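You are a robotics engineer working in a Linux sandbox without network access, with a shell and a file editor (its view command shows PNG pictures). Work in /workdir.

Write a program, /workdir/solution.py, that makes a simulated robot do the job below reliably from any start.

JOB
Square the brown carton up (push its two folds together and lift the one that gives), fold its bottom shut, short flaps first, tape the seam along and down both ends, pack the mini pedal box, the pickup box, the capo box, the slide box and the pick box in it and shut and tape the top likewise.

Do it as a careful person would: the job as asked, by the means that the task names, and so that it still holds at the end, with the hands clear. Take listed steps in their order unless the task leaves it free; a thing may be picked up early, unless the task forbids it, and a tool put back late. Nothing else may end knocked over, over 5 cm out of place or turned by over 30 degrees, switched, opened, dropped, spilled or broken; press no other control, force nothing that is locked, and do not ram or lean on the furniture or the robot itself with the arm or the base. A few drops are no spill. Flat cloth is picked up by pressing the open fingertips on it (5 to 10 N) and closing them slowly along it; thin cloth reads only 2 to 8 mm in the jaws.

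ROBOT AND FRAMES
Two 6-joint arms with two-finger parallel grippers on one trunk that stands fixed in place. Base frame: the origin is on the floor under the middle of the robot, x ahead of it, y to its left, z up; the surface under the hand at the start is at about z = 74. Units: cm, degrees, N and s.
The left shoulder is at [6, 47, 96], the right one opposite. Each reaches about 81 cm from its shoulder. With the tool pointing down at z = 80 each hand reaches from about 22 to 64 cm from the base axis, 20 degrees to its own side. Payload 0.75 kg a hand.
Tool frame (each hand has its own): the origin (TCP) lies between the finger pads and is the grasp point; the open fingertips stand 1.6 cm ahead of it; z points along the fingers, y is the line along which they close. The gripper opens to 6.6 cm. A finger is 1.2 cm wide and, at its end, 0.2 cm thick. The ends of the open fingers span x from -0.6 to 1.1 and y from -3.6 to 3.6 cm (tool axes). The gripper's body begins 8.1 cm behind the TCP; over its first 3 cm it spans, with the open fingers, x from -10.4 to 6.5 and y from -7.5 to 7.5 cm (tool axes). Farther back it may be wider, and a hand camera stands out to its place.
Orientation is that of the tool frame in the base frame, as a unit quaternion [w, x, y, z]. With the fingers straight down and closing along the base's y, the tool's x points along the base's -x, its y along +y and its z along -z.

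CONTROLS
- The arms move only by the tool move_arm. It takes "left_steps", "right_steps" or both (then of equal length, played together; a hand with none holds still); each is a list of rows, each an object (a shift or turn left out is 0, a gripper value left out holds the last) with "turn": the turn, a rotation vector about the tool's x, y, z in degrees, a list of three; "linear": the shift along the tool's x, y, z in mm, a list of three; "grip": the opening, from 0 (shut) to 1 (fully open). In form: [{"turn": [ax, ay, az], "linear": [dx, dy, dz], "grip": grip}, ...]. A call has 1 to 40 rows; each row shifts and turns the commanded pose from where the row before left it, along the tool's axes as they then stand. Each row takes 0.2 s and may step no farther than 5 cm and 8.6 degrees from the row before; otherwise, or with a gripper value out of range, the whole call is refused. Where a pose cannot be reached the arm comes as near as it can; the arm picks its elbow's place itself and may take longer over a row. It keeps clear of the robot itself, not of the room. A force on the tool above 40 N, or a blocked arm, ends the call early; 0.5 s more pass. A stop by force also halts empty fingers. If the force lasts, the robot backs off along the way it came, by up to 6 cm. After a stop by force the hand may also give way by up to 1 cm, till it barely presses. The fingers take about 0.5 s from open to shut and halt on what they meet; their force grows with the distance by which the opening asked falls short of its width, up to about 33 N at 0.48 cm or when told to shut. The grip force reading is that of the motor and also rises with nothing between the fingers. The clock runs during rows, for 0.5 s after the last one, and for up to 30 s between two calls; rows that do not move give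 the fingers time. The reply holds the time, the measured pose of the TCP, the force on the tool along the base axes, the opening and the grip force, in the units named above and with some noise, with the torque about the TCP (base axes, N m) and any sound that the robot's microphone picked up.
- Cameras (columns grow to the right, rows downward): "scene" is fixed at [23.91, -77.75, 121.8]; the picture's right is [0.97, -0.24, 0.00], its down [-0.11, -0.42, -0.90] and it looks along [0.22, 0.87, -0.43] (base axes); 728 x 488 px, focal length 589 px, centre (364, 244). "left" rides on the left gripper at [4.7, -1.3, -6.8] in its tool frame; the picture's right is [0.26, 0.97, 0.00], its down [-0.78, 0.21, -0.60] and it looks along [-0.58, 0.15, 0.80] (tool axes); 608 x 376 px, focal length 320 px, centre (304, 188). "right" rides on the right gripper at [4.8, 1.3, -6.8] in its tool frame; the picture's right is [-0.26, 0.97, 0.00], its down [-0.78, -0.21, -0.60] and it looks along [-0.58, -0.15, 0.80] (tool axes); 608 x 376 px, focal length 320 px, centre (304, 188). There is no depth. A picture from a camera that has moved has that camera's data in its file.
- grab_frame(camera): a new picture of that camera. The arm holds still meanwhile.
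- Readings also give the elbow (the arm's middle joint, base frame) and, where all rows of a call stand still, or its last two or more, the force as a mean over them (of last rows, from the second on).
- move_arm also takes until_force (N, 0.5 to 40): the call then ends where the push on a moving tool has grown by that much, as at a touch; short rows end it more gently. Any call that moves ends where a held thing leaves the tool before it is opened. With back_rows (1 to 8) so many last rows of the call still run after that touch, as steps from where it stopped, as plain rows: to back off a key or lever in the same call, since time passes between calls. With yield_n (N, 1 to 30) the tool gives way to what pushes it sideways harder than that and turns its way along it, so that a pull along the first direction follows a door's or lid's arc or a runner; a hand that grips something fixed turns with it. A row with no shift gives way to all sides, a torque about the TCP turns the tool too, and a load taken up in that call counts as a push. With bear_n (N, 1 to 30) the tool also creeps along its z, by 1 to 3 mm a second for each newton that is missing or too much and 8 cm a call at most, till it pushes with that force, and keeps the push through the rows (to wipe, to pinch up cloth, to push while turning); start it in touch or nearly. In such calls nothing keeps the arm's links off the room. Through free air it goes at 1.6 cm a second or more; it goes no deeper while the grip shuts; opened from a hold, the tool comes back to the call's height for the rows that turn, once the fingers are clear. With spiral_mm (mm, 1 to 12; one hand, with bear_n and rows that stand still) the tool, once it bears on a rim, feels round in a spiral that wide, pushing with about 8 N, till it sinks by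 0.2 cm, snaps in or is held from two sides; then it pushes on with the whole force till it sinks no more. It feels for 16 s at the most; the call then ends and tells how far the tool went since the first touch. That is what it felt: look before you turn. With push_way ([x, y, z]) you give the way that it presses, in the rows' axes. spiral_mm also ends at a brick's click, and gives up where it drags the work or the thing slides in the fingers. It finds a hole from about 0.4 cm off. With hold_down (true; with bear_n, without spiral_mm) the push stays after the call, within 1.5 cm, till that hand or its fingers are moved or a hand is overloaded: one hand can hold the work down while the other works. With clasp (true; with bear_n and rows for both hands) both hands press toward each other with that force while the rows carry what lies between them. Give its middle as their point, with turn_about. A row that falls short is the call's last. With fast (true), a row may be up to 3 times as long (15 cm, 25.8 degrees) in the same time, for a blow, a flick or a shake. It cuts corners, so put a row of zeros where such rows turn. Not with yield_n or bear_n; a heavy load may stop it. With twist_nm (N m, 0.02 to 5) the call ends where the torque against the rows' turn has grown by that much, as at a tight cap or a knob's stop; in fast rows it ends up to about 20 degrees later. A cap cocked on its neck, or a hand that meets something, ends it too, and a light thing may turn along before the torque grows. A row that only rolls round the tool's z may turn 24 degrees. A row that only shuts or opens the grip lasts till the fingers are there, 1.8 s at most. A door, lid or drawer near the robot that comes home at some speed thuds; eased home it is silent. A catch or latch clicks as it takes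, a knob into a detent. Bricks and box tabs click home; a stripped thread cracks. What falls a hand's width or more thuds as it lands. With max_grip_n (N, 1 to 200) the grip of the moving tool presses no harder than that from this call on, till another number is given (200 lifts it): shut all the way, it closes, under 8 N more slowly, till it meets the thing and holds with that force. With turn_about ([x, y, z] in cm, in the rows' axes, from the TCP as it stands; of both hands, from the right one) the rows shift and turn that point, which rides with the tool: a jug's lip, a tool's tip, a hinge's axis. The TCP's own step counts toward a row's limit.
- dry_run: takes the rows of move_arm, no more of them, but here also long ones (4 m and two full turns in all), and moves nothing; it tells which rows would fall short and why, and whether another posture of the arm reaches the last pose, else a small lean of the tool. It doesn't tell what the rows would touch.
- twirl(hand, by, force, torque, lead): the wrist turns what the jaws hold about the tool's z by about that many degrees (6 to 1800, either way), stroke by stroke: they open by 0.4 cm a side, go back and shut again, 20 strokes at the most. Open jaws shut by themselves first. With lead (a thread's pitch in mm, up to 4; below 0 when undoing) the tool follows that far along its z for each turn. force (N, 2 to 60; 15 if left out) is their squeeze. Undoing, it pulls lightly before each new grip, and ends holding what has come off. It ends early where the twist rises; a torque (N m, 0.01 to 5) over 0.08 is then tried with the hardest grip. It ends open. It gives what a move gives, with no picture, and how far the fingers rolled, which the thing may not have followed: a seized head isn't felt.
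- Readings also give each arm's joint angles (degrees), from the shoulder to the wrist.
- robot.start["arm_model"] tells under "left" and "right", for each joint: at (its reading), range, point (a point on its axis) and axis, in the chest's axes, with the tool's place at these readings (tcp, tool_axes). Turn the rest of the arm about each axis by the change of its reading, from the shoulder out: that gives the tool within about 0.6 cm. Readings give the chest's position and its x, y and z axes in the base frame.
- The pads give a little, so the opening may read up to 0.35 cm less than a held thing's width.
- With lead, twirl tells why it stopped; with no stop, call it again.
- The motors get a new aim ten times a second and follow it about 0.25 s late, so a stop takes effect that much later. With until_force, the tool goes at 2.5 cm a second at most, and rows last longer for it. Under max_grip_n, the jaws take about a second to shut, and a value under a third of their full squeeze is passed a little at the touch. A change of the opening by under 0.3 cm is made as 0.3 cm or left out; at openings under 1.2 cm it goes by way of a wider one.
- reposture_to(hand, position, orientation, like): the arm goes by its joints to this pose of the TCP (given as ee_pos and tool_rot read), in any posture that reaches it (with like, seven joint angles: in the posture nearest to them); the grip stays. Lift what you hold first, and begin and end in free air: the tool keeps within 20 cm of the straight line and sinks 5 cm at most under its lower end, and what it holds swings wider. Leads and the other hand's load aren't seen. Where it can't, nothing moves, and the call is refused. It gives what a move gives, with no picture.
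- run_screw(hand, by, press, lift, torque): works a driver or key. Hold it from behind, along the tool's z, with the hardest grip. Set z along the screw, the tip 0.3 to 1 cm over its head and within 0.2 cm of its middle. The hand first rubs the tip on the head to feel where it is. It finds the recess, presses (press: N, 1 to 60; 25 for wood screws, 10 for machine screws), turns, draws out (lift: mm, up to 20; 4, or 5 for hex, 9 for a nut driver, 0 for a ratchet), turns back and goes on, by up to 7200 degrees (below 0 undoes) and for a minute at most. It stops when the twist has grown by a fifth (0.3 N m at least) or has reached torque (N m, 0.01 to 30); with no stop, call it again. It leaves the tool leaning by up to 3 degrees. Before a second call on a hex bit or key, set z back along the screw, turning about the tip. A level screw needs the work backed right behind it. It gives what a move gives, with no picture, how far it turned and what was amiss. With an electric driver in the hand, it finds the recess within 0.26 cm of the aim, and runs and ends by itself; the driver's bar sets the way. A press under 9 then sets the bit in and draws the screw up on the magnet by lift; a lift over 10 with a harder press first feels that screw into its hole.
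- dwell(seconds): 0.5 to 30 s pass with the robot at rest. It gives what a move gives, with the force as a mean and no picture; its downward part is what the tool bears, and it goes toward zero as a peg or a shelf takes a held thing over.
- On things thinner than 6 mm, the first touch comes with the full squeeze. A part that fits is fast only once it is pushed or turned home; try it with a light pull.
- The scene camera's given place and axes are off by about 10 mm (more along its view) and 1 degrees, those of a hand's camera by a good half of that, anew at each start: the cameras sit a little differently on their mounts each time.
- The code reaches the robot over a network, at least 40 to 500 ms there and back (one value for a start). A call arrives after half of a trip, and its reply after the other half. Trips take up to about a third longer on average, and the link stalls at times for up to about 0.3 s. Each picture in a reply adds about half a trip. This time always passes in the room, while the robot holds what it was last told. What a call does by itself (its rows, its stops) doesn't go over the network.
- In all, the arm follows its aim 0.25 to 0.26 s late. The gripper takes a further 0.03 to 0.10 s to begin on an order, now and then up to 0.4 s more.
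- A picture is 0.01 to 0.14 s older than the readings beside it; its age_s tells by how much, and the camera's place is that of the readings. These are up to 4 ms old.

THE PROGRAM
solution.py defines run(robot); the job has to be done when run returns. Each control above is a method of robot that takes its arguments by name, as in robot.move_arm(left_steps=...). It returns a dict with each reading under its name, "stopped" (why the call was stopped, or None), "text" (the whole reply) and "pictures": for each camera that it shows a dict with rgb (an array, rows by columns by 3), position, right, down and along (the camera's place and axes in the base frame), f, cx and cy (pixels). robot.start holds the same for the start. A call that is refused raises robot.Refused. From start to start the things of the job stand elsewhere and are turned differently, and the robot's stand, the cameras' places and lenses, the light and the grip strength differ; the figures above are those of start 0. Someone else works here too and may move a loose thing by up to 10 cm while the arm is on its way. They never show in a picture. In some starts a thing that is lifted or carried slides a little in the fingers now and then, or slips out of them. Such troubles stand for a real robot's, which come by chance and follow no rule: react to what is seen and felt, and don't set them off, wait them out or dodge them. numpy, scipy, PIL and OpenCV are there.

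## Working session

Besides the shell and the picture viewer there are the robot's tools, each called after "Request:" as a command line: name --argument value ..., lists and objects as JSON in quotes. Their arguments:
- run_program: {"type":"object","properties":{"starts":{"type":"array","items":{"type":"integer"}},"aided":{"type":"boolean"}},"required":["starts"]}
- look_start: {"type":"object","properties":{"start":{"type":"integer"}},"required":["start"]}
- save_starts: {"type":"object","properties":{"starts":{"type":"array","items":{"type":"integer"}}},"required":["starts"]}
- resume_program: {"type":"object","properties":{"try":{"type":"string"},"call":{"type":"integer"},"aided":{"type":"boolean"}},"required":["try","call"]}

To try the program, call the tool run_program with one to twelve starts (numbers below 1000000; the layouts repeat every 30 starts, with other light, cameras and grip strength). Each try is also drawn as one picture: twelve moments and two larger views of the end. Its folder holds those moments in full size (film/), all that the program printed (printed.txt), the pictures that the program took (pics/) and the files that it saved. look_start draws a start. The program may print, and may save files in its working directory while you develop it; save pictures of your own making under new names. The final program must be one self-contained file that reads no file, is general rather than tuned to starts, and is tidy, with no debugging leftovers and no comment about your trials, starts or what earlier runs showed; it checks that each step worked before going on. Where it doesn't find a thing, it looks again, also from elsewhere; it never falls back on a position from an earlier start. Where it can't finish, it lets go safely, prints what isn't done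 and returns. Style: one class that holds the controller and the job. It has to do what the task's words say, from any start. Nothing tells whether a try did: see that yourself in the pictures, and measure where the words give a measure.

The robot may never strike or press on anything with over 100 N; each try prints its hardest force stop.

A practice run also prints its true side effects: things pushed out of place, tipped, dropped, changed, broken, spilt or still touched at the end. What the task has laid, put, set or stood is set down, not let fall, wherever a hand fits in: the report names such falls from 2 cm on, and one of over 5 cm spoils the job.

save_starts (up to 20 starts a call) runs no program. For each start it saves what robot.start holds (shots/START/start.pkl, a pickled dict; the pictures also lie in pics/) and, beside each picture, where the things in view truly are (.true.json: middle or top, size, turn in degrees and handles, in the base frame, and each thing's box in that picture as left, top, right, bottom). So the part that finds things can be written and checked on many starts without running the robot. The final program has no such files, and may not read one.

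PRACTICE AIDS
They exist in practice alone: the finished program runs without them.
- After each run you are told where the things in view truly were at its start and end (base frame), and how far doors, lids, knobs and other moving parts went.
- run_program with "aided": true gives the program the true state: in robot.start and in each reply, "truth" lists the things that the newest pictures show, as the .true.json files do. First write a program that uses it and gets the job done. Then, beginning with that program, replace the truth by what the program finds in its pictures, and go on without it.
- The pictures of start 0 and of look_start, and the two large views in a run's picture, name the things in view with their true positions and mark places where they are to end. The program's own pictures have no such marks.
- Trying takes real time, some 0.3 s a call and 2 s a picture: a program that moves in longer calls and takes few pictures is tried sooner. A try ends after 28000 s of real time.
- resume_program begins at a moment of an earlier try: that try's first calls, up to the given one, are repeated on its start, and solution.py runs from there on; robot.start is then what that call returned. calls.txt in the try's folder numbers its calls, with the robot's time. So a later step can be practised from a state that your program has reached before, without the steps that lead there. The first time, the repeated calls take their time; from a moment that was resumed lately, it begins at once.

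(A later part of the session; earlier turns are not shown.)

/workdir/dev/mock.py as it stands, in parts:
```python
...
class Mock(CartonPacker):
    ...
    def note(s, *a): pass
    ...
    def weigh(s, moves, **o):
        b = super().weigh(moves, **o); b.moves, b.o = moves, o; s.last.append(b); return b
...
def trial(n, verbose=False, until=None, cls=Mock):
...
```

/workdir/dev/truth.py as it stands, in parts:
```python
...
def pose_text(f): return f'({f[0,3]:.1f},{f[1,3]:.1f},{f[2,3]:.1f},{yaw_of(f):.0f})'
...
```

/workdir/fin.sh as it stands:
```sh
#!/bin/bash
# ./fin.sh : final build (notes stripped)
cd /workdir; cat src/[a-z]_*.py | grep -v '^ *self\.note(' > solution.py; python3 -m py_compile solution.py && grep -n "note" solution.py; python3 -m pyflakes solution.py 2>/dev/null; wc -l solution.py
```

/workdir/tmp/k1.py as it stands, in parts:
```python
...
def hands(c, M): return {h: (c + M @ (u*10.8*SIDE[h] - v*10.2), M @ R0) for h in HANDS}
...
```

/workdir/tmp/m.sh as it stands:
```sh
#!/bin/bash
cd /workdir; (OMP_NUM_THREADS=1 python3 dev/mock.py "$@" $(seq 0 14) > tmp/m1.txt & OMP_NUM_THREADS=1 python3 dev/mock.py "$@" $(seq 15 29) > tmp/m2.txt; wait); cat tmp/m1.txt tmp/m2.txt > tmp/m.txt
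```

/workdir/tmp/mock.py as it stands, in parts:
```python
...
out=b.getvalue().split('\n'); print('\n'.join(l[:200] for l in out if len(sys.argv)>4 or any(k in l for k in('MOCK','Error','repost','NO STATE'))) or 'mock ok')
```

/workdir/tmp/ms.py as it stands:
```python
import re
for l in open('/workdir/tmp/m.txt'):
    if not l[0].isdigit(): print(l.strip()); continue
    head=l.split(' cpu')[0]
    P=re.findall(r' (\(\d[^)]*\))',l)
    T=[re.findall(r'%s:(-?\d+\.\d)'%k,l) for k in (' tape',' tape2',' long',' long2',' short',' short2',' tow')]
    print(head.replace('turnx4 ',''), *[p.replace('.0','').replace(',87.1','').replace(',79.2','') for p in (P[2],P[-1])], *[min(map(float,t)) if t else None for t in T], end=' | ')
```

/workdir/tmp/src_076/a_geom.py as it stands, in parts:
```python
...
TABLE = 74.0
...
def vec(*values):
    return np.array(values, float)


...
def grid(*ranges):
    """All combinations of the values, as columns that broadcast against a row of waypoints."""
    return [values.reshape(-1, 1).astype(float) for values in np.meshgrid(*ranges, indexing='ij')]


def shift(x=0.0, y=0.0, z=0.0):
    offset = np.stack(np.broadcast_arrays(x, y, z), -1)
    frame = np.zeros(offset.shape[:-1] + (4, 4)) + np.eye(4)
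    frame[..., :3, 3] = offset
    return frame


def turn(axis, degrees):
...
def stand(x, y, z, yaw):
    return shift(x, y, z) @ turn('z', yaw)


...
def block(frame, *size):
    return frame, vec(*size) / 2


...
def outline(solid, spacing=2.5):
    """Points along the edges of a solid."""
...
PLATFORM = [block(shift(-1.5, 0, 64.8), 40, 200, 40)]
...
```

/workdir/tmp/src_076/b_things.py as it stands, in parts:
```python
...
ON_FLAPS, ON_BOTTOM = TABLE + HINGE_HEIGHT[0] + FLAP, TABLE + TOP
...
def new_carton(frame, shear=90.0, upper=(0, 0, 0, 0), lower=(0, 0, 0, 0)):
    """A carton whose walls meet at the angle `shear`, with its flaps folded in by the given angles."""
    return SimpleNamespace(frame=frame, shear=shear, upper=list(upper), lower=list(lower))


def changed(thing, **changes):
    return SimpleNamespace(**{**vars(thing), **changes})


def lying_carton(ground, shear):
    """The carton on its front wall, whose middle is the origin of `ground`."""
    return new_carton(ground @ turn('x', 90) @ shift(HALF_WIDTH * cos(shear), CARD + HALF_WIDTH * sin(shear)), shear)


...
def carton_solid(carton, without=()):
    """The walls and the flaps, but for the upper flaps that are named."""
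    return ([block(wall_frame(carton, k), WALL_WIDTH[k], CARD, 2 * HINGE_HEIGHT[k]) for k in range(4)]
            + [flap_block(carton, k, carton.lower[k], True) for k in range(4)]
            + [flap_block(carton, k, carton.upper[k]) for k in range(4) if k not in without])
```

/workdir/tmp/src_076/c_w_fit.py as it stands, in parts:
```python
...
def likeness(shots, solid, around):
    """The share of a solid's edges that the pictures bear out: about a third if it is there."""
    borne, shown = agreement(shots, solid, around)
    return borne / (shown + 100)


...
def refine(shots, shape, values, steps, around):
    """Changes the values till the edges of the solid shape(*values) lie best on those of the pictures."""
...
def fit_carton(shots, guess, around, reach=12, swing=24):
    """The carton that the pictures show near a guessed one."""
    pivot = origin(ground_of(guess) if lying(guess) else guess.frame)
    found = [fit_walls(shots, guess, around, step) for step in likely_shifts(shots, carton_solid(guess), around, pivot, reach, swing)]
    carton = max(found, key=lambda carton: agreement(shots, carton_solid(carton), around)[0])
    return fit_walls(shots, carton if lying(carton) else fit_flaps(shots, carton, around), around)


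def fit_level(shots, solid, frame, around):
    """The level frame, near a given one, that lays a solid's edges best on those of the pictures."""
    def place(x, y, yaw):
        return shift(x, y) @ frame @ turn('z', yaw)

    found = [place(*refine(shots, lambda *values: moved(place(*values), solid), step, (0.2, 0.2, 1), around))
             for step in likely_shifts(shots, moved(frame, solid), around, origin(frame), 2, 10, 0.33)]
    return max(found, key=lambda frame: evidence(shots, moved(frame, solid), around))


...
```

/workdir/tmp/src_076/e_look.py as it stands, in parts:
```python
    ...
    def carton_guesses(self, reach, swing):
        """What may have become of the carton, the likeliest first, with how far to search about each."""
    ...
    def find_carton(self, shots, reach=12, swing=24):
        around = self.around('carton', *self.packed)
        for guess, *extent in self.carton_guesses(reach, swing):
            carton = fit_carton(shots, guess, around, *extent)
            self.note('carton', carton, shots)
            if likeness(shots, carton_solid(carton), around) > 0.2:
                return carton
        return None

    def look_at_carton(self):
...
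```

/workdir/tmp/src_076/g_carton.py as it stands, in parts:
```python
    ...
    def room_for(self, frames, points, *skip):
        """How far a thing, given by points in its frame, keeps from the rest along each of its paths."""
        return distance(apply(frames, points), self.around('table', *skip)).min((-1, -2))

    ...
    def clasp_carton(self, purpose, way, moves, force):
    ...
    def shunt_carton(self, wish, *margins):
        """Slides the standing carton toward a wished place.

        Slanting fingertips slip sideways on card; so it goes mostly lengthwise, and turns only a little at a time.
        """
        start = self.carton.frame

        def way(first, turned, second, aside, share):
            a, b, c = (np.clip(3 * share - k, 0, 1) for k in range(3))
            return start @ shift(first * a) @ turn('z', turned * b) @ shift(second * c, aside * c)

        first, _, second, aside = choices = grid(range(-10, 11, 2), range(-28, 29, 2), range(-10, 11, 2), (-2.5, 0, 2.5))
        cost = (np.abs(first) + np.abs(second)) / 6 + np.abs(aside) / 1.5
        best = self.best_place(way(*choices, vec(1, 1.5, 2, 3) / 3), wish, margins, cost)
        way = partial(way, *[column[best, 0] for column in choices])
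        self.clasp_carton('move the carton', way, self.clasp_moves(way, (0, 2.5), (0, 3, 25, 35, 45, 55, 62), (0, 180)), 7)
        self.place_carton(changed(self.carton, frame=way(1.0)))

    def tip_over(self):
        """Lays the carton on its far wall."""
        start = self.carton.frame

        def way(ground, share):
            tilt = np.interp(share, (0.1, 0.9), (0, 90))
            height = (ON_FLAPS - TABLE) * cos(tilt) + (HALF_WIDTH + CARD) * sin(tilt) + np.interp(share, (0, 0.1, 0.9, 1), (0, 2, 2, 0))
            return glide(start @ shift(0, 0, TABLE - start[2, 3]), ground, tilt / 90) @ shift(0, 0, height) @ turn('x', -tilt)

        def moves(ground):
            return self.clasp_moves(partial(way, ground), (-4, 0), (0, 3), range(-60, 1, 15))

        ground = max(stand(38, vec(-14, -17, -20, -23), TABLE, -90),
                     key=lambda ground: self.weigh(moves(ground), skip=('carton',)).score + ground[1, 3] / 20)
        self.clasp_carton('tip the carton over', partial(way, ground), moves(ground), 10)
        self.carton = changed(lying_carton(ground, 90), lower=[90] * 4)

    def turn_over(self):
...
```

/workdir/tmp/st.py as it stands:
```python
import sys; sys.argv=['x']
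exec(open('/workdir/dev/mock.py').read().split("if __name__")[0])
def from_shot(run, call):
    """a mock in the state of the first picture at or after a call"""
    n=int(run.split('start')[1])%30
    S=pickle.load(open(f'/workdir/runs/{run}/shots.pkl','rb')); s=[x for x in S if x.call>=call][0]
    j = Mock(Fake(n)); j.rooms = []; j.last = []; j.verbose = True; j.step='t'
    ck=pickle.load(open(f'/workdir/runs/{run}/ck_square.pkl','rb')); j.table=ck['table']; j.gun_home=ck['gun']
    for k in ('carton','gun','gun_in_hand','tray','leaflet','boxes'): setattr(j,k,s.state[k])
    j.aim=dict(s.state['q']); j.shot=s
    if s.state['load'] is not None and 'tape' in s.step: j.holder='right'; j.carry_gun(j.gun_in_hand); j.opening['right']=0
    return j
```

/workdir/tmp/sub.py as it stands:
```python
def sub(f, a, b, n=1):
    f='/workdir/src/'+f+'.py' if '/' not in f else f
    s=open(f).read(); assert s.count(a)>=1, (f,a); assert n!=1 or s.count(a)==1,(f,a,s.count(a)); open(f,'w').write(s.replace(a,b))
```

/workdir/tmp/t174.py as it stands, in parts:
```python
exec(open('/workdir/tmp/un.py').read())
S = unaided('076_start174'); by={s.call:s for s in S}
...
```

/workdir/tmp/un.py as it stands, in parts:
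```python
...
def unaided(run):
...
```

```bash
cd /workdir && cat > tmp/e1.py <<'E'
exec(open('tmp/sub.py').read())
sub('g_carton', '''        Slanting fingertips slip sideways on card; so it goes mostly lengthwise, and turns only a little at a time.
''', '''        Slanting fingertips slip sideways on card; so it goes mostly lengthwise, and turns only a little at a time.
        Only while it stands on its flaps is it tall enough for level hands.
''')
sub('g_carton', '''        first, _, second, aside = choices = grid(range(-10, 11, 2), range(-28, 29, 2), range(-10, 11, 2), (-2.5, 0, 2.5))
''', '''        asides = (0,) if self.carton.lower[0] == 90 else (-2.5, 0, 2.5)
        first, _, second, aside = choices = grid(range(-10, 11, 2), range(-28, 29, 2), range(-10, 11, 2), asides)
''')
sub('g_carton', '''        ground = max(stand(38, vec(-14, -17, -20, -23), TABLE, -90),
                     key=lambda ground: self.weigh(moves(ground), skip=('carton',)).score + ground[1, 3] / 20)
        self.clasp_carton('tip the carton over', partial(way, ground), moves(ground), 10)
        self.carton = changed(lying_carton(ground, 90), lower=[90] * 4)
''', '''        def merit(ground):
            room = self.room_for(ground[None], outline(carton_solid(tipped)), 'carton')
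            return self.weigh(moves(ground), skip=('carton',)).score + min(room, 2.5) + ground[1, 3] / 20

        tipped = changed(lying_carton(np.eye(4), 90), lower=[90] * 4)
        ground = max(stand(38, vec(-14, -17, -20, -23), TABLE, -90), key=merit)
        self.clasp_carton('tip the carton over', partial(way, ground), moves(ground), 10)
        self.carton = changed(tipped, frame=ground @ tipped.frame)
''')
sub('c_w_fit', '''def fit_level(shots''', '''def rocked_likeness(shots, carton, around):
    """The likeness of a carton that may rest with a corner on something low, such as the tray's rim."""
    def rocked(x, y, z, roll, pitch, yaw):
        frame = shift(x, y, z) @ carton.frame @ turn('x', roll) @ turn('y', pitch) @ turn('z', yaw)
        return carton_solid(changed(carton, frame=frame))

    return likeness(shots, rocked(*refine(shots, rocked, np.zeros(6), (0.4, 0.4, 0.4, 2, 2, 2), around)), around)


def fit_level(shots''')
sub('e_look', '''        around = self.around('carton', *self.packed)
        for guess, *extent in self.carton_guesses(reach, swing):
            carton = fit_carton(shots, guess, around, *extent)
            self.note('carton', carton, shots)
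            if likeness(shots, carton_solid(carton), around) > 0.2:
                return carton
        return None
''', '''        around, fits = self.around('carton', *self.packed), []
        for guess, *extent in self.carton_guesses(reach, swing):
            fits.append(fit_carton(shots, guess, around, *extent))
            self.note('carton', fits[-1], shots)
            if likeness(shots, carton_solid(fits[-1]), around) > 0.2:
                return fits[-1]
        return fits[0] if rocked_likeness(shots, fits[0], around) > 0.26 else None
''')
E
python3 tmp/e1.py; cat > tmp/t168.py <<'E'
exec(open('/workdir/tmp/un.py').read())
S = unaided('076_start168'); by = {s.call: s for s in S}
g = changed(lying_carton(stand(38,-17,TABLE,-90),90), lower=[90]*4)
around=[block(shift(60, 0, TABLE - 10), 200, 300, 20)]+PLATFORM
wrong=[new_carton(stand(38,-14,ON_FLAPS,-84),upper=[90]*4), new_carton(stand(38,-14,ON_BOTTOM,10),lower=[90]*4), changed(lying_carton(stand(38,-38,TABLE,-90),90), lower=[90]*4), lying_carton(stand(38,-14,TABLE,-90),2),changed(lying_carton(stand(38,-14,TABLE,-30),90), lower=[90]*4)]
for calls in ([232,233],[232,233,235],[256,257],[280,281],[303,304],[326,327]):
    sh=[by[c] for c in calls]; out=[]
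    for k in [g]+wrong:
        c=fit_carton(sh,k,around); out.append('%.2f/%.2f'%(likeness(sh,carton_solid(c),around), rocked_likeness(sh,c,around)))
    print(calls,*out)
E
time python3 tmp/t168.py; python3 tmp/t174.py | sed -n 9,10p;  OMP_NUM_THREADS=1 python3 dev/mock.py -v f=turn u=turn 18
```

```text
[232, 233] 0.16/0.27 0.08/0.09 0.11/0.11 0.07/0.11 0.08/0.09 0.10/0.10
[232, 233, 235] 0.18/0.31 0.08/0.12 0.10/0.12 0.05/0.12 0.07/0.07 0.10/0.12
[256, 257] 0.16/0.31 0.14/0.17 0.09/0.11 0.09/0.12 0.12/0.12 0.17/0.20
[280, 281] 0.14/0.32 0.11/0.15 0.10/0.12 0.09/0.13 0.12/0.12 0.13/0.13
[303, 304] 0.15/0.25 0.13/0.17 0.13/0.14 0.12/0.14 0.12/0.11 0.14/0.15
[326, 327] 0.16/0.31 0.09/0.15 0.11/0.12 0.06/0.09 0.12/0.13 0.12/0.14
['x:2.1[[180,55,55,0],[0,35,35,0]]'] (38.6,-11.3,79.2,-44) up1.00 sh91 U[54, 84, 54, 84] L[90, 90, 90, 90] [-2.  0.  0.]
yaw -35
18 ok turnx4 411s cpu11 turn:-158.9[[180,0,0,-15],[0,3,0,-15]] {l:platform@1b50=-4.0 l:mini pedal box@13b41=-0.2 l:slack@8[-65,36,104,-173,50,136]=0.1 r:slack@0[3,54,67,58,127,-148]=-1.0 r:leaflet@1b54=0.0} turn:2.6[[180,25,55,0],[0,45,0,180]] (35.7,-16.1,87.1,-64) turn:-163.7[[180,3,3,-15],[0,0,0,0]] {l:platform@1b34=-1.1 l:slack@3[-70,34,114,176,55,-171]=-0.5 l:mini pedal box@13b41=-0.2} turn:2.6[[180,55,45,0],[0,0,0,180]] (36.4,-15.9,87.1,-84) turn:1.1[[180,0,0,0],[0,3,0,0]] (38.0,-14.0,82.4,-90) turn:1.8[[0,10,0,-10,14,0]] (36.0,-26.0,79.2,12)
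real	0m53.135s
user	0m51.881s
sys	0m1.424s
```

```bash
cd /workdir && cat > tmp/tg.py <<'E'
import sys
sys.argv=['x']
exec(open('/workdir/dev/mock.py').read().split("if __name__")[0])
class M(Mock):
    def weigh(s, moves, **o):
        b=super().weigh(moves,**o); s.w.append((round(b.score,1),round(b.room,1))); return b
    def room_for(s,*a):
        r=super().room_for(*a)
        if np.ndim(r)==0: s.w.append(round(float(r),1))
        return r
    w=[]
    def tip_over(s):
        s.w=[]; super().tip_over(); print('   ',[tuple(map(float,x)) if type(x) is tuple else x for x in s.w[:8]], pose_text(s.carton.frame))
for n in (18,12,3,9,27,6,1,7): trial(n,False,'turn',M)
E
OMP_NUM_THREADS=1 python3 tmp/tg.py
```

```text
    [-2.1, (3.1, 1.1), -0.8, (0.3, 0.3), -0.2, (-3.1, -0.1), 0.5, (-3.1, -0.1)] (38.0,-14.0,82.4,-90)
18 ok turnx4 411s cpu11
    [0.3, (4.0, 2.3), 3.0, (4.0, 2.3), 5.8, (4.0, 2.4), 6.4, (4.0, 2.5)] (38.0,-17.0,82.4,-90)
12 ok turnx4 416s cpu9
    [6.4, (4.0, 2.1), 6.4, (4.0, 2.1), 6.4, (4.0, 2.1), 6.4, (4.0, 2.1)] (38.0,-14.0,82.4,-90)
3 ok turnx4 403s cpu9
    [6.4, (2.5, 0.5), 6.4, (4.0, 2.1), 6.4, (4.0, 2.1), 6.4, (4.0, 2.1)] (38.0,-17.0,82.4,-90)
9 ok turnx4 410s cpu9
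    [6.4, (4.0, 2.1), 6.4, (4.0, 2.1), 6.4, (4.0, 2.1), 6.4, (4.0, 2.1)] (38.0,-14.0,82.4,-90)
27 ok turnx4 404s cpu9
    [6.4, (3.4, 1.4), 6.4, (4.0, 2.1), 6.4, (4.0, 2.1), 6.4, (4.0, 2.1)] (38.0,-17.0,82.4,-90)
6 ok turnx4 409s cpu9
    [6.4, (4.0, 2.0), 6.4, (4.0, 2.0), 6.4, (4.0, 2.0), 6.4, (4.0, 2.0)] (38.0,-14.0,82.4,-90)
1 ok turnx4 407s cpu9
    [6.4, (4.0, 2.1), 6.4, (4.0, 2.1), 6.4, (4.0, 2.1), 6.4, (4.0, 2.1)] (38.0,-14.0,82.4,-90)
7 ok turnx4 406s cpu9
```

```bash
cd /workdir && cat > tmp/e2.py <<'E'
exec(open('tmp/sub.py').read())
sub('g_carton', '''            return self.weigh(moves(ground), skip=('carton',)).score + min(room, 2.5) + ground[1, 3] / 20
''', '''            return self.weigh(moves(ground), skip=('carton',)).score + min(room, 2.5) + ground[:2, 3].sum() / 20
''')
sub('g_carton', '''max(stand(38, vec(-14, -17, -20, -23), TABLE, -90), key=merit)''', '''max(stand(*grid((38, 36, 34), (-14, -17, -20, -23)), TABLE, -90)[:, 0], key=merit)''')
E
python3 tmp/e2.py; sed -i 's/s.w\[:8\]/s.w[:24]/; s/(18,12,3,9,27,6,1,7)/(18,12)/; s/trial(n,False/trial(n,True/' tmp/tg.py; OMP_NUM_THREADS=1 python3 tmp/tg.py | cut -c1-1500 | sed 's/ square.*turn:2.6//'
```

```text
    [-2.1, (3.1, 1.1), -0.8, (0.3, 0.3), -0.2, (-3.1, -0.1), 0.5, (-3.1, -0.1), -1.7, (3.1, 1.1), -0.3, (3.1, 1.1), -0.3, (-3.1, -0.1), 1.1, (-3.1, -0.1), -0.3, (3.1, 1.1), -0.3, (3.2, 1.3), 1.0, (-1.6, 0.1), 2.4, (1.7, 0.4)] (34.0,-23.0,82.4,-90)
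18 ok turnx4 413s cpu11[[180,55,45,0],[0,0,0,180]] (36.4,-15.9,87.1,-84) turn:0.4[[180,0,0,0],[0,3,0,0]] {l:mini pedal box@13b33=0.4} (34.0,-23.0,82.4,-90) turn:1.8[[0,10,0,-10,14,0]] (36.0,-26.0,79.2,12)
    [0.3, (4.0, 2.3), 3.0, (4.0, 2.3), 5.8, (4.0, 2.4), 6.4, (4.0, 2.5), 1.1, (4.0, 2.3), 3.9, (4.0, 2.3), 4.4, (4.0, 2.3), 4.4, (4.0, 2.5), 1.9, (4.0, 2.5), 2.4, (4.0, 2.3), 2.4, (4.0, 2.5), 2.4, (4.0, 2.5)] (38.0,-17.0,82.4,-90)
12 ok turnx4 416s cpu9 square:2.0[[37,-26.5,14,90]] square:2.0[[0,0,180]] square:2.0[[37,-26.5,14,90]] square:2.0[[37,-26.5,14,90]] square:2.0[[300,0,180]] (36.9,-34.5,74.6,-91) square:2.0[[37,-26.5,14,90]] square:2.0[[37,-26.5,14,90]] square:1.2[[14,44,78],[0,90]] (37.0,-27.6,82.3,-91) stand:1.7[[-1,3,0,-10,14,0]] (37.0,-14.0,87.1,-35) short:1.0[[3,0,13,18,-90],[1,0,3,0,-90]] long:1.0[[2,0,40,44,0],[0,0,0,32,180]] tape:2.0[[24,0]] tape:2.0[[44,-30,103,0,10]] tape:1.8[[-3,0,0,45,0],[0]] tape:1.1[[0,6.5,-75,55,0],[0]] tape:1.9[[24,0]] turn:-158.3[[180,0,3,-30],[0,3,0,-30]] {l:platform@1b34=-3.1 l:slack@7[-70,30,113,173,52,169]=0.2 r:slack@0[9,66,42,69,132,-147]=-1.9 r:leaflet@1b54=0.6} turn:1.9[[180,25,55,0],[0,62,3,0]] (37.9,-15.8,87.1,-63) turn:-165.1[[180,0,0,-15],[0,0,0,0]] {l:platform@1b54=-1.1 l:slack@3[-68,36,113,177,59,-171]=-0.6} turn:2.1[[180,62,35,0],[0,0,0,180]] (39.7,-19.3,87.1,-83) turn:2.3[[180,0,0,0],[0,0,0,0]] (38.0,-17.0,82.4,-90) turn:1.8[[0,3,0,-10,14,0]] (36.0,-26.0,79.2,12)
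```

```bash
cd /workdir && cat src/f_square.py; ./fin.sh; cat > tmp/unused.py <<'E'
import ast,re,collections
src=open('solution.py').read(); t=ast.parse(src)
loads=collections.Counter()
for n in ast.walk(t):
    if isinstance(n,ast.Name) and isinstance(n.ctx,ast.Load): loads[n.id]+=1
    if isinstance(n,ast.Attribute) and isinstance(n.ctx,ast.Load): loads[n.attr]+=1
for n in ast.walk(t):
    if isinstance(n,(ast.FunctionDef,ast.ClassDef)) and not loads[n.name]: print('unused def',n.name)
    if isinstance(n,ast.Attribute) and isinstance(n.ctx,ast.Store) and not loads[n.attr]: print('unused attr',n.attr)
    if isinstance(n,(ast.Import,ast.ImportFrom)):
        for a in n.names:
            if not loads[a.asname or a.name]: print('unused import',a.name)
    if isinstance(n,ast.FunctionDef):
        L={m.id for m in ast.walk(n) if isinstance(m,ast.Name) and isinstance(m.ctx,ast.Load)}
        S={m.id for m in ast.walk(n) if isinstance(m,ast.Name) and isinstance(m.ctx,ast.Store)}|{a.arg for a in n.args.args}
        u=S-L-{'_'}
        if u: print('unused local',n.name,u)
for n in t.body:
    if isinstance(n,ast.Assign):
        for m in ast.walk(n.targets[0]):
            if isinstance(m,ast.Name) and not loads[m.id]: print('unused const',m.id)
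print('longest line',max(map(len,src.split('\n'))), sum(len(l)>130 for l in src.split('\n')))
E
python3 tmp/unused.py
```

```text
    # ------------------------------------------------------------ squaring the carton up

    @staticmethod
    def stop_pose(ground, bearing, slant, roll, gap=0, up=0):
        """The left hand with its shut fingertips on the table, as a stop for the left fold."""
        tips = lean(bearing, slant) @ turn('z', roll)
        corners = apply(tips, TIP_CORNERS)
        return ground @ shift(-HALF_LENGTH - gap - corners[..., 0].max(-1), 0, up - corners[..., 2].min(-1)) @ tips @ TIPS

    def squaring_place(self):
        """Where the flat carton is to lie, so that the left hand finds room between it and the boxes."""
        yaw = np.clip(yaw_of(ground_of(self.carton)), -94, -84)

        def stop(x, y, bearing, roll, gap):
            return self.stop_pose(stand(x, y, TABLE, yaw), bearing, 42, roll, gap)

        x, y, bearing, _ = choices = grid(range(27, 44, 2), np.arange(-31, -7, 1.5), (-14, 0, 14), (-90, 90))
        room = self.room_for(stand(x, y, TABLE, yaw), outline([block(shift(8, 0, 1), 38, 26, 0)]), 'carton', 'gun', 'handle')
        cost = np.hypot(x - 38, y + 11) / 20 + (bearing / 35) ** 2 + np.maximum(2 - room[:, None], 0)
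        move = Move(stop, choices, (vec(2),), 0, cost)
        found = self.plan('square the carton up', {'left': move}, skip=('carton', 'table'), mind_other=False)['left']
        return stand(found.args[0][0], found.args[1][0], TABLE, yaw)

    def make_room(self):
        """Drags the gun aside if it is in the way of the flat carton, or of the right hand at its fold."""
        goal, flat = self.squaring_place(), carton_solid(lying_carton(np.eye(4), 2))
        swept = moved(glide(ground_of(self.carton), goal, ramp(0.2, 1)), flat) + moved(goal, [block(shift(29, 0, 3), 8, 8, 6)])
        guns = shift(0, -np.arange(0, 25.0))[:, None] @ self.gun
        room = distance(apply(guns, outline(GUN_HEAD + GUN_HANDLE)), swept).min((1, 2))
        away = np.argmax(np.minimum(room, 2.5) - np.arange(len(room)) / 1000)
        if away > 1:
            self.drag_gun(guns[away, 0])

    def slide_carton(self, goal, at=10, loops=2, radius=2):
        """Presses two fingertips on the flat carton and draws it over the table."""
        start = ground_of(self.carton)

        def press(bearing, slant, roll, share, up):
            swirl = shift(radius * sin(360 * loops * share), radius * (cos(360 * loops * share) - 1) / 2)
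            tips = glide(start, goal, share) @ swirl @ shift(at, 0, 1.2 + 0.6 * sin(slant) + up)
            return tips @ lean(bearing, slant) @ turn('z', roll) @ TIPS

        _, slant, _ = choices = grid(range(0, 360, 30), (0, 7), (0, 180))
        move = Move(press, choices, (vec(0, 0, 0.5, 1, 1), vec(6, 0, 0, 0, 6)), OPEN, slant / 40)
        (hand, press), = self.plan('slide the carton', *[{hand: move} for hand in HANDS], skip=('carton',), touch=('table',)).items()
        self.park(OTHER[hand])
        self.begin({hand: press}, OPEN, 0, 6)
        self.follow({hand: press(0, vec(1, 0.2))})
        self.follow({hand: press(ramp(0, 1, count=32), 0.2)}, rest=1, bear_n=8)
        self.note('slid')
        self.follow({hand: press(1, 6)}, step=2.5, free=True)
        self.carton = lying_carton(goal, 2)

    def lies_well(self):
        off = step_between(ground_of(self.carton), self.squaring_place())
        return self.carton.shear >= AJAR or norm(off[:2]) < 2.2 and abs(off[5]) < 4

    def plan_squaring(self, ground, first):
        """The left hand as a stop, and the right one with the edge of its outer finger at the right fold."""
        opening = 5.5

        def lifter(aside, roll, shear, gap=0, up=0):
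            edge = shift(HALF_LENGTH + 2 * HALF_WIDTH * cos(shear) + gap, aside, CARD + 2 * HALF_WIDTH * sin(shear) + up)
            return ground @ edge @ lean(180, 16) @ shift(-opening / 2) @ turn('z', roll) @ TIPS

        bearing, slant, roll = stops = grid(range(-21, 36, 7), (40, 44), np.r_[-114:-65:6, 66:115:6])
        corners = apply(lean(bearing, slant) @ turn('z', roll), TIP_CORNERS)[:, 0]
        lead = corners[np.arange(len(corners)), corners[..., 0].argmax(-1), 2] - corners[..., 2].min(-1)
        lifters, shears = grid((-1, 0, 1), (-90, 90)), vec(first, first, 50, 83, 93, 93, 105, 135)
        course = vec(1.5, 1, -0.6, 0, 2, 5, 12, 14), vec(6, 0, 0, 0, 0, 6, 12, 16)
        moves = {'left': Move(partial(self.stop_pose, ground), stops, course, 0,
                              np.abs(bearing) / 40 - slant / 20 + 8 * np.abs(lead - 0.45)[:, None]),
                 'right': Move(lifter, lifters, (shears, np.r_[1, [0] * 7], np.r_[6, [0] * 7]), opening, np.abs(lifters[0]) / 4)}
        poses = self.plan('square the carton up', moves, touch=('table', 'carton'), carton=carton_solid(lying_carton(ground, shears)))
        self.travel({'left': poses['left'](1.5, 6)[0], 'right': poses['right'](first, 1.5, 6)[0]}, {'left': 0, 'right': opening}, rest=1)
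        self.check_carton([self.picture(hand) for hand in HANDS])
        return poses['left'], poses['right']

    def open_folds(self, ground, stop, lifter):
        """Pushes the two folds together and lifts the right one, and tells whether the carton gave.

        It gives only to the very edges of the fingertips, set level with its creases; so the right
        hand first feels for the table, and each further squeeze is made at another height.
        """
        def edge(hand, pose, *place):
            return origin(invert(ground) @ self.tool(hand) @ invert(pose[0]) @ ground @ shift(*place))

        def fold():
            return edge('right', lifter(0), HALF_LENGTH + 2 * HALF_WIDTH, 0, CARD)

        def span():
            return norm(fold() - edge('left', stop(0, 0), -HALF_LENGTH, 0, CARD))

        flat, level = CARD + 2 * HALF_WIDTH * sin(2), (-0.05, -0.25, 0.1)[self.squeezes % 3]
        self.squeezes += 1
        self.follow({'left': stop(vec(1.5, 1.1), vec(1.8, 0.8)), 'right': lifter(2, vec(1.5, 1.1), vec(1, 0))}, rest=1, free=True)
        self.follow({'left': stop(0.7, -0.4), 'right': lifter(2, 1.1, -flat - 0.4)}, step=0.3, rest=1)
        up = level = level + np.clip(fold()[2], -0.3, 0.3)
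        for left, right, above in ((0.7, vec(1.1, 1, 0.7), vec(0.6, 0.2, 0)), (0.1, 0.2, 0)):
            self.follow({'left': stop(left, -0.4), 'right': lifter(2, right, up + above)}, step=0.25, rest=1)
            up -= fold()[2] - flat - level
        self.follow({'left': stop(-0.6, -0.4), 'right': lifter(2, -0.6, up)}, step=0.3, rest=1)
        shut, shears = span(), ramp(2, 29, count=8)
        self.note('squeezed', level, up, shut, self.reading['right_finger_force'])
        # Till it gives, the carton tilts as a whole, and so the squeeze grows on the way up.
        self.follow({'right': lifter(shears, ramp(-0.6, -0.1, count=8), up)}, step=0.8, rest=1)
        for gap in np.arange(-0.5, -2.6, -0.5):
            self.follow({'right': lifter(29, gap, up)}, step=0.3, rest=1)
            push = self.reading['right_finger_force']
            self.note('squeezed', gap, span(), push)
            gave = span() < shut - 0.65 - push / 30
            if gave and push > 0.8:
                return True
            if gave or push > 10:
                break
        if not gave:
            self.follow({'right': lifter(shears[::-1], ramp(0.6, 0, 1, count=4), up)}, step=1.5)
        return False

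    def raise_walls(self):
        """Opens the carton, and carries its right fold so far over that the walls stay upright."""
        def carry_fold(*shears, **options):
            self.follow({'right': lifter(ramp(*shears, count=12), 0, -0.4)}, bear_n=8, hold_down=True, **options)

        ground, first = ground_of(self.carton), self.carton.shear
        stop, lifter = self.plan_squaring(ground, first)
        if first >= AJAR:
            self.follow({'left': stop(vec(1.5, 1, -0.4), vec(1.5, -0.3, -0.3)), 'right': lifter(first, vec(1.5, 1, -0.5), -0.6)})
        elif self.open_folds(ground, stop, lifter):
            first = 33
        else:
            raise Trouble('the folds did not give')
        self.follow({'left': stop(-0.2, -0.3), 'right': lifter(ramp(first, 83, count=14), 0, -0.4)})
        carry_fold(83, 83)
        self.note('upright', self.reading['right_finger_force'])
        # The carton may slide till its walls are past the vertical, so the stop leaves by stages.
        self.follow({'left': stop(2, 0)})
        carry_fold(83, 93)
        self.follow({'left': stop(vec(3, 5, 12, 14), vec(1, 6, 12, 16))}, step=2.5, free=True)
        self.note('left gone')
        if self.behind('right') > 2:
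            raise Trouble('the fold has slipped from the finger')
        carry_fold(93, 137)
        self.note('over')
        self.wait(10)
        self.follow({'right': lifter(ramp(137, 84, count=12), 0, -0.4)}, step=1.5, bear_n=6)
        self.note('back')
        self.follow({'right': lifter(84, vec(0.8, 2, 3), vec(0.5, 2, 8))}, step=2, free=True)
        self.carton = lying_carton(ground, 82)

    def square_up(self):
        self.make_room()
        if self.lies_well():
            with suppress(NoRoom):
                return self.raise_walls()
        return self.slide_carton(self.squaring_place())
1106:        """Takes note of a thing that goes with the holding hand, given in the tool's frame."""
1429:        """Takes note of the carton's new state; the packed boxes have gone along with it."""
2279 solution.py
unused import minimize
unused def run
unused def __init__
unused local calibrate {'counts'}
longest line 147 18
```

```bash
cd /workdir && tmp/m.sh -v; python3 tmp/ms.py
```

```text
0 ok 980s (38,-14,-40) (39,-14,-45) 1.1 0.9 1.0 1.0 1.0 0.9 1.1 | 1 ok 980s (38,-14,-40) (39,-14,-45) 1.1 0.9 1.0 1.0 1.0 0.9 1.1 | 2 ok 955s (37,-14,-40) (39,-14,-45) 1.1 0.9 1.0 1.0 1.0 0.9 1.1 | 3 ok 956s (37,-14,-40) (39,-14,-45) 1.1 0.9 1.0 1.0 1.0 0.9 1.1 | 4 ok 976s (37,-14,-40) (39,-14,-45) 1.1 0.9 1.0 1.0 1.0 0.9 1.1 | 5 ok 965s (37,-14,-40) (39,-14,-45) 1.1 0.9 1.0 1.0 1.0 0.9 1.1 | 6 ok 946s (37,-14,-40) (39,-14,-45) 1.1 0.9 1.0 1.0 1.0 0.9 1.1 | 7 ok 964s (37,-14,-40) (39,-14,-45) 1.1 0.9 1.0 1.0 1.0 0.9 1.1 | 8 ok 967s (36,-14,-40) (37,-15.5,-50) 1.1 0.9 1.0 0.9 1.0 0.9 0.9 | 9 ok 975s (37,-14,-40) (39,-14,-45) 1.1 0.9 1.0 1.0 1.0 0.9 1.1 | 10 ok 945s (37,-14,-40) (39,-14,-45) 1.1 0.9 1.0 1.0 1.0 0.9 1.1 | 11 ok 964s (37,-14,-40) (39,-14,-45) 1.1 0.9 1.0 1.0 1.0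 0.9 1.1 | 12 ok 940s (37,-14,-35) (37,-14,-40) 1.1 1.1 1.0 1.0 1.0 0.9 0.9 | 13 ok 977s (36,-14,-40) (37,-15.5,-50) 1.1 0.9 1.0 0.9 1.0 0.9 0.9 | 14 ok 956s (37,-14,-40) (39,-14,-45) 1.1 0.9 1.0 1.0 1.0 0.9 1.1 | 15 ok 978s (37,-14,-40) (39,-14,-45) 1.1 0.9 1.0 1.0 1.0 0.9 1.1 | 16 ok 985s (35,-15.5,-45) (36,-14,-45) 0.9 0.6 1.0 1.0 1.0 1.0 0.9 | 17 ok 963s (37,-14,-40) (39,-14,-45) 1.1 0.9 1.0 1.0 1.0 0.9 1.1 | 18 ok 900s (35,-18.5,-40) (34,-18.5,-55) 0.9 1.0 1.0 1.0 0.7 0.9 0.4 | 19 ok 966s (37,-14,-40) (39,-14,-45) 1.1 0.9 1.0 1.0 1.0 0.9 1.1 | 20 ok 992s (38,-14,-40) (39,-14,-45) 1.1 0.9 1.0 1.0 1.0 0.9 1.1 | 21 ok 990s (35,-15.5,-45) (36,-14,-45) 0.9 1.1 1.0 1.0 1.0 1.0 0.9 | 22 ok 946s (37,-14,-40) (39,-14,-45) 1.1 0.9 1.0 1.0 1.0 0.9 1.1 | 23 ok 912s (35,-17,-78) (35,-15.5,-50) 0.9 0.9 1.0 0.9 1.1 0.9 0.6 | 24 ok 946s (37,-14,-40) (39,-14,-45) 1.1 0.9 1.0 1.0 1.0 0.9 1.1 | 25 ok 969s (37,-14,-40) (39,-14,-45) 1.1 0.9 1.0 1.0 1.0 0.9 1.1 | 26 ok 972s (37,-14,-40) (39,-14,-45) 1.1 0.9 1.0 1.0 1.0 0.9 1.1 | 27 ok 974s (37,-14,-40) (39,-14,-45) 1.1 0.9 1.0 1.0 1.0 0.9 1.1 | 28 ok 924s (37,-14,-35) (39,-14,-45) 1.1 0.9 1.0 1.0 1.0 0.9 1.1 | 29 ok 971s (37,-14,-40) (39,-14,-45) 1.1 0.9 1.0 1.0 1.0 0.9 1.1 | 
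```

```bash
cd /workdir && awk 'length>130 && !/self\.note\(/ {print FILENAME": "$0}' src/*.py; grep -n "adjust_bundle" -r dev/*.py tmp/un.py tmp/t174.py tmp/st.py | cut -c1-120 | head
```

```text
src/a_geom.py:     return [block(frame @ turn('z', 360 * k / count) @ shift(radius * (2 + cos(180 / count)) / 3), 0, 2 * radius * sin(180 / count), 0)
src/c_w_fit.py:     found = [fit_walls(shots, guess, around, step) for step in likely_shifts(shots, carton_solid(guess), around, pivot, reach, swing)]
src/e_look.py:             (place, [hand]) for place in (origin(guess), vec(38, -18, TABLE), vec(42, 12, TABLE), vec(42, -50, TABLE)) for hand in free]
src/e_look.py:             shots += self.look_at(origin(gun @ shift(4)), ('left',), 32, (25, 40, 55), {'left': gun[:3, :3] @ vec(0, 0.6, 0.8)}, shots)
src/e_look.py:             frame = find_box(shots, name, shift(0, 0, TRAY_FLOOR + height - self.boxes[name][2, 3]) @ self.boxes[name], reach, around)
src/f_square.py:         (hand, press), = self.plan('slide the carton', *[{hand: move} for hand in HANDS], skip=('carton',), touch=('table',)).items()
src/f_square.py:         poses = self.plan('square the carton up', moves, touch=('table', 'carton'), carton=carton_solid(lying_carton(ground, shears)))
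src/f_square.py:         self.travel({'left': poses['left'](1.5, 6)[0], 'right': poses['right'](first, 1.5, 6)[0]}, {'left': 0, 'right': opening}, rest=1)
src/g_carton.py:             height = (ON_FLAPS - TABLE) * cos(tilt) + (HALF_WIDTH + CARD) * sin(tilt) + np.interp(share, (0, 0.1, 0.9, 1), (0, 2, 2, 0))
src/g_carton.py:         self.follow({hand: join(poses[hand](ramp(66, 88)), pressed(hand, tools, vec(0, 0, -13))) for hand, tools in at(poses, 92).items()}, step=1)
src/h_tape.py:         first = {'left': Move(hold, choices, (vec(8, 4, 0, 0, 0, 7), vec(0, 0, 0, 0, 0, 8)), OPEN, np.abs(along + 3) / 8 + np.abs(bearing) / 40),
src/h_tape.py:         self.roll((end, -2.5, 102, 7, -2), (end, 0, 102, 7, -2), (end - 0.3, top + 1.3, 102, 5, 0), (corner - 0.6, top + 1.3, 102, 0, 0))
src/i_pack.py:         room = np.minimum.reduce([reach / 2, x[:, 0] - self.table.near - 4, distance(places, self.around('table', 'carton', *BOXES)) - 5])
src/i_pack.py:             self.follow({'right': pressing('right', pinch(1, ramp(*angles, count=8)), crease, vec(0, 0, -press))}, step=1, swing=4)
src/i_pack.py:             tips = shift(0, 0, max(height / 2 - 1.9, 1 - height / 2)) @ lean(0, slant) @ turn('z', roll) @ shift(back / 2, 0, -back)
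src/y_job.py:                 (f'tape the {end}', lambda: end in self.taped, partial(self.within_reach, self.tape), partial(self.look_at_tape, end))]
src/y_job.py:                 ('turn the carton over', lambda: self.carton.lower[0] == 90 and not lying(self.carton), self.turn_over, self.look_at_carton),
src/y_job.py:                 *[(f'pack the {name}', lambda name=name: name in self.packed, partial(self.pack, name), partial(self.look_at_box, name))
tmp/un.py:27:            errors, _, _ = adjust_bundle(shots, errors, *feature_tracks(shots, found, rough), blur); place(
tmp/t174.py:6:_,points,_=adjust_bundle(shots,errors,*feature_tracks(shots,found,False),2)
```

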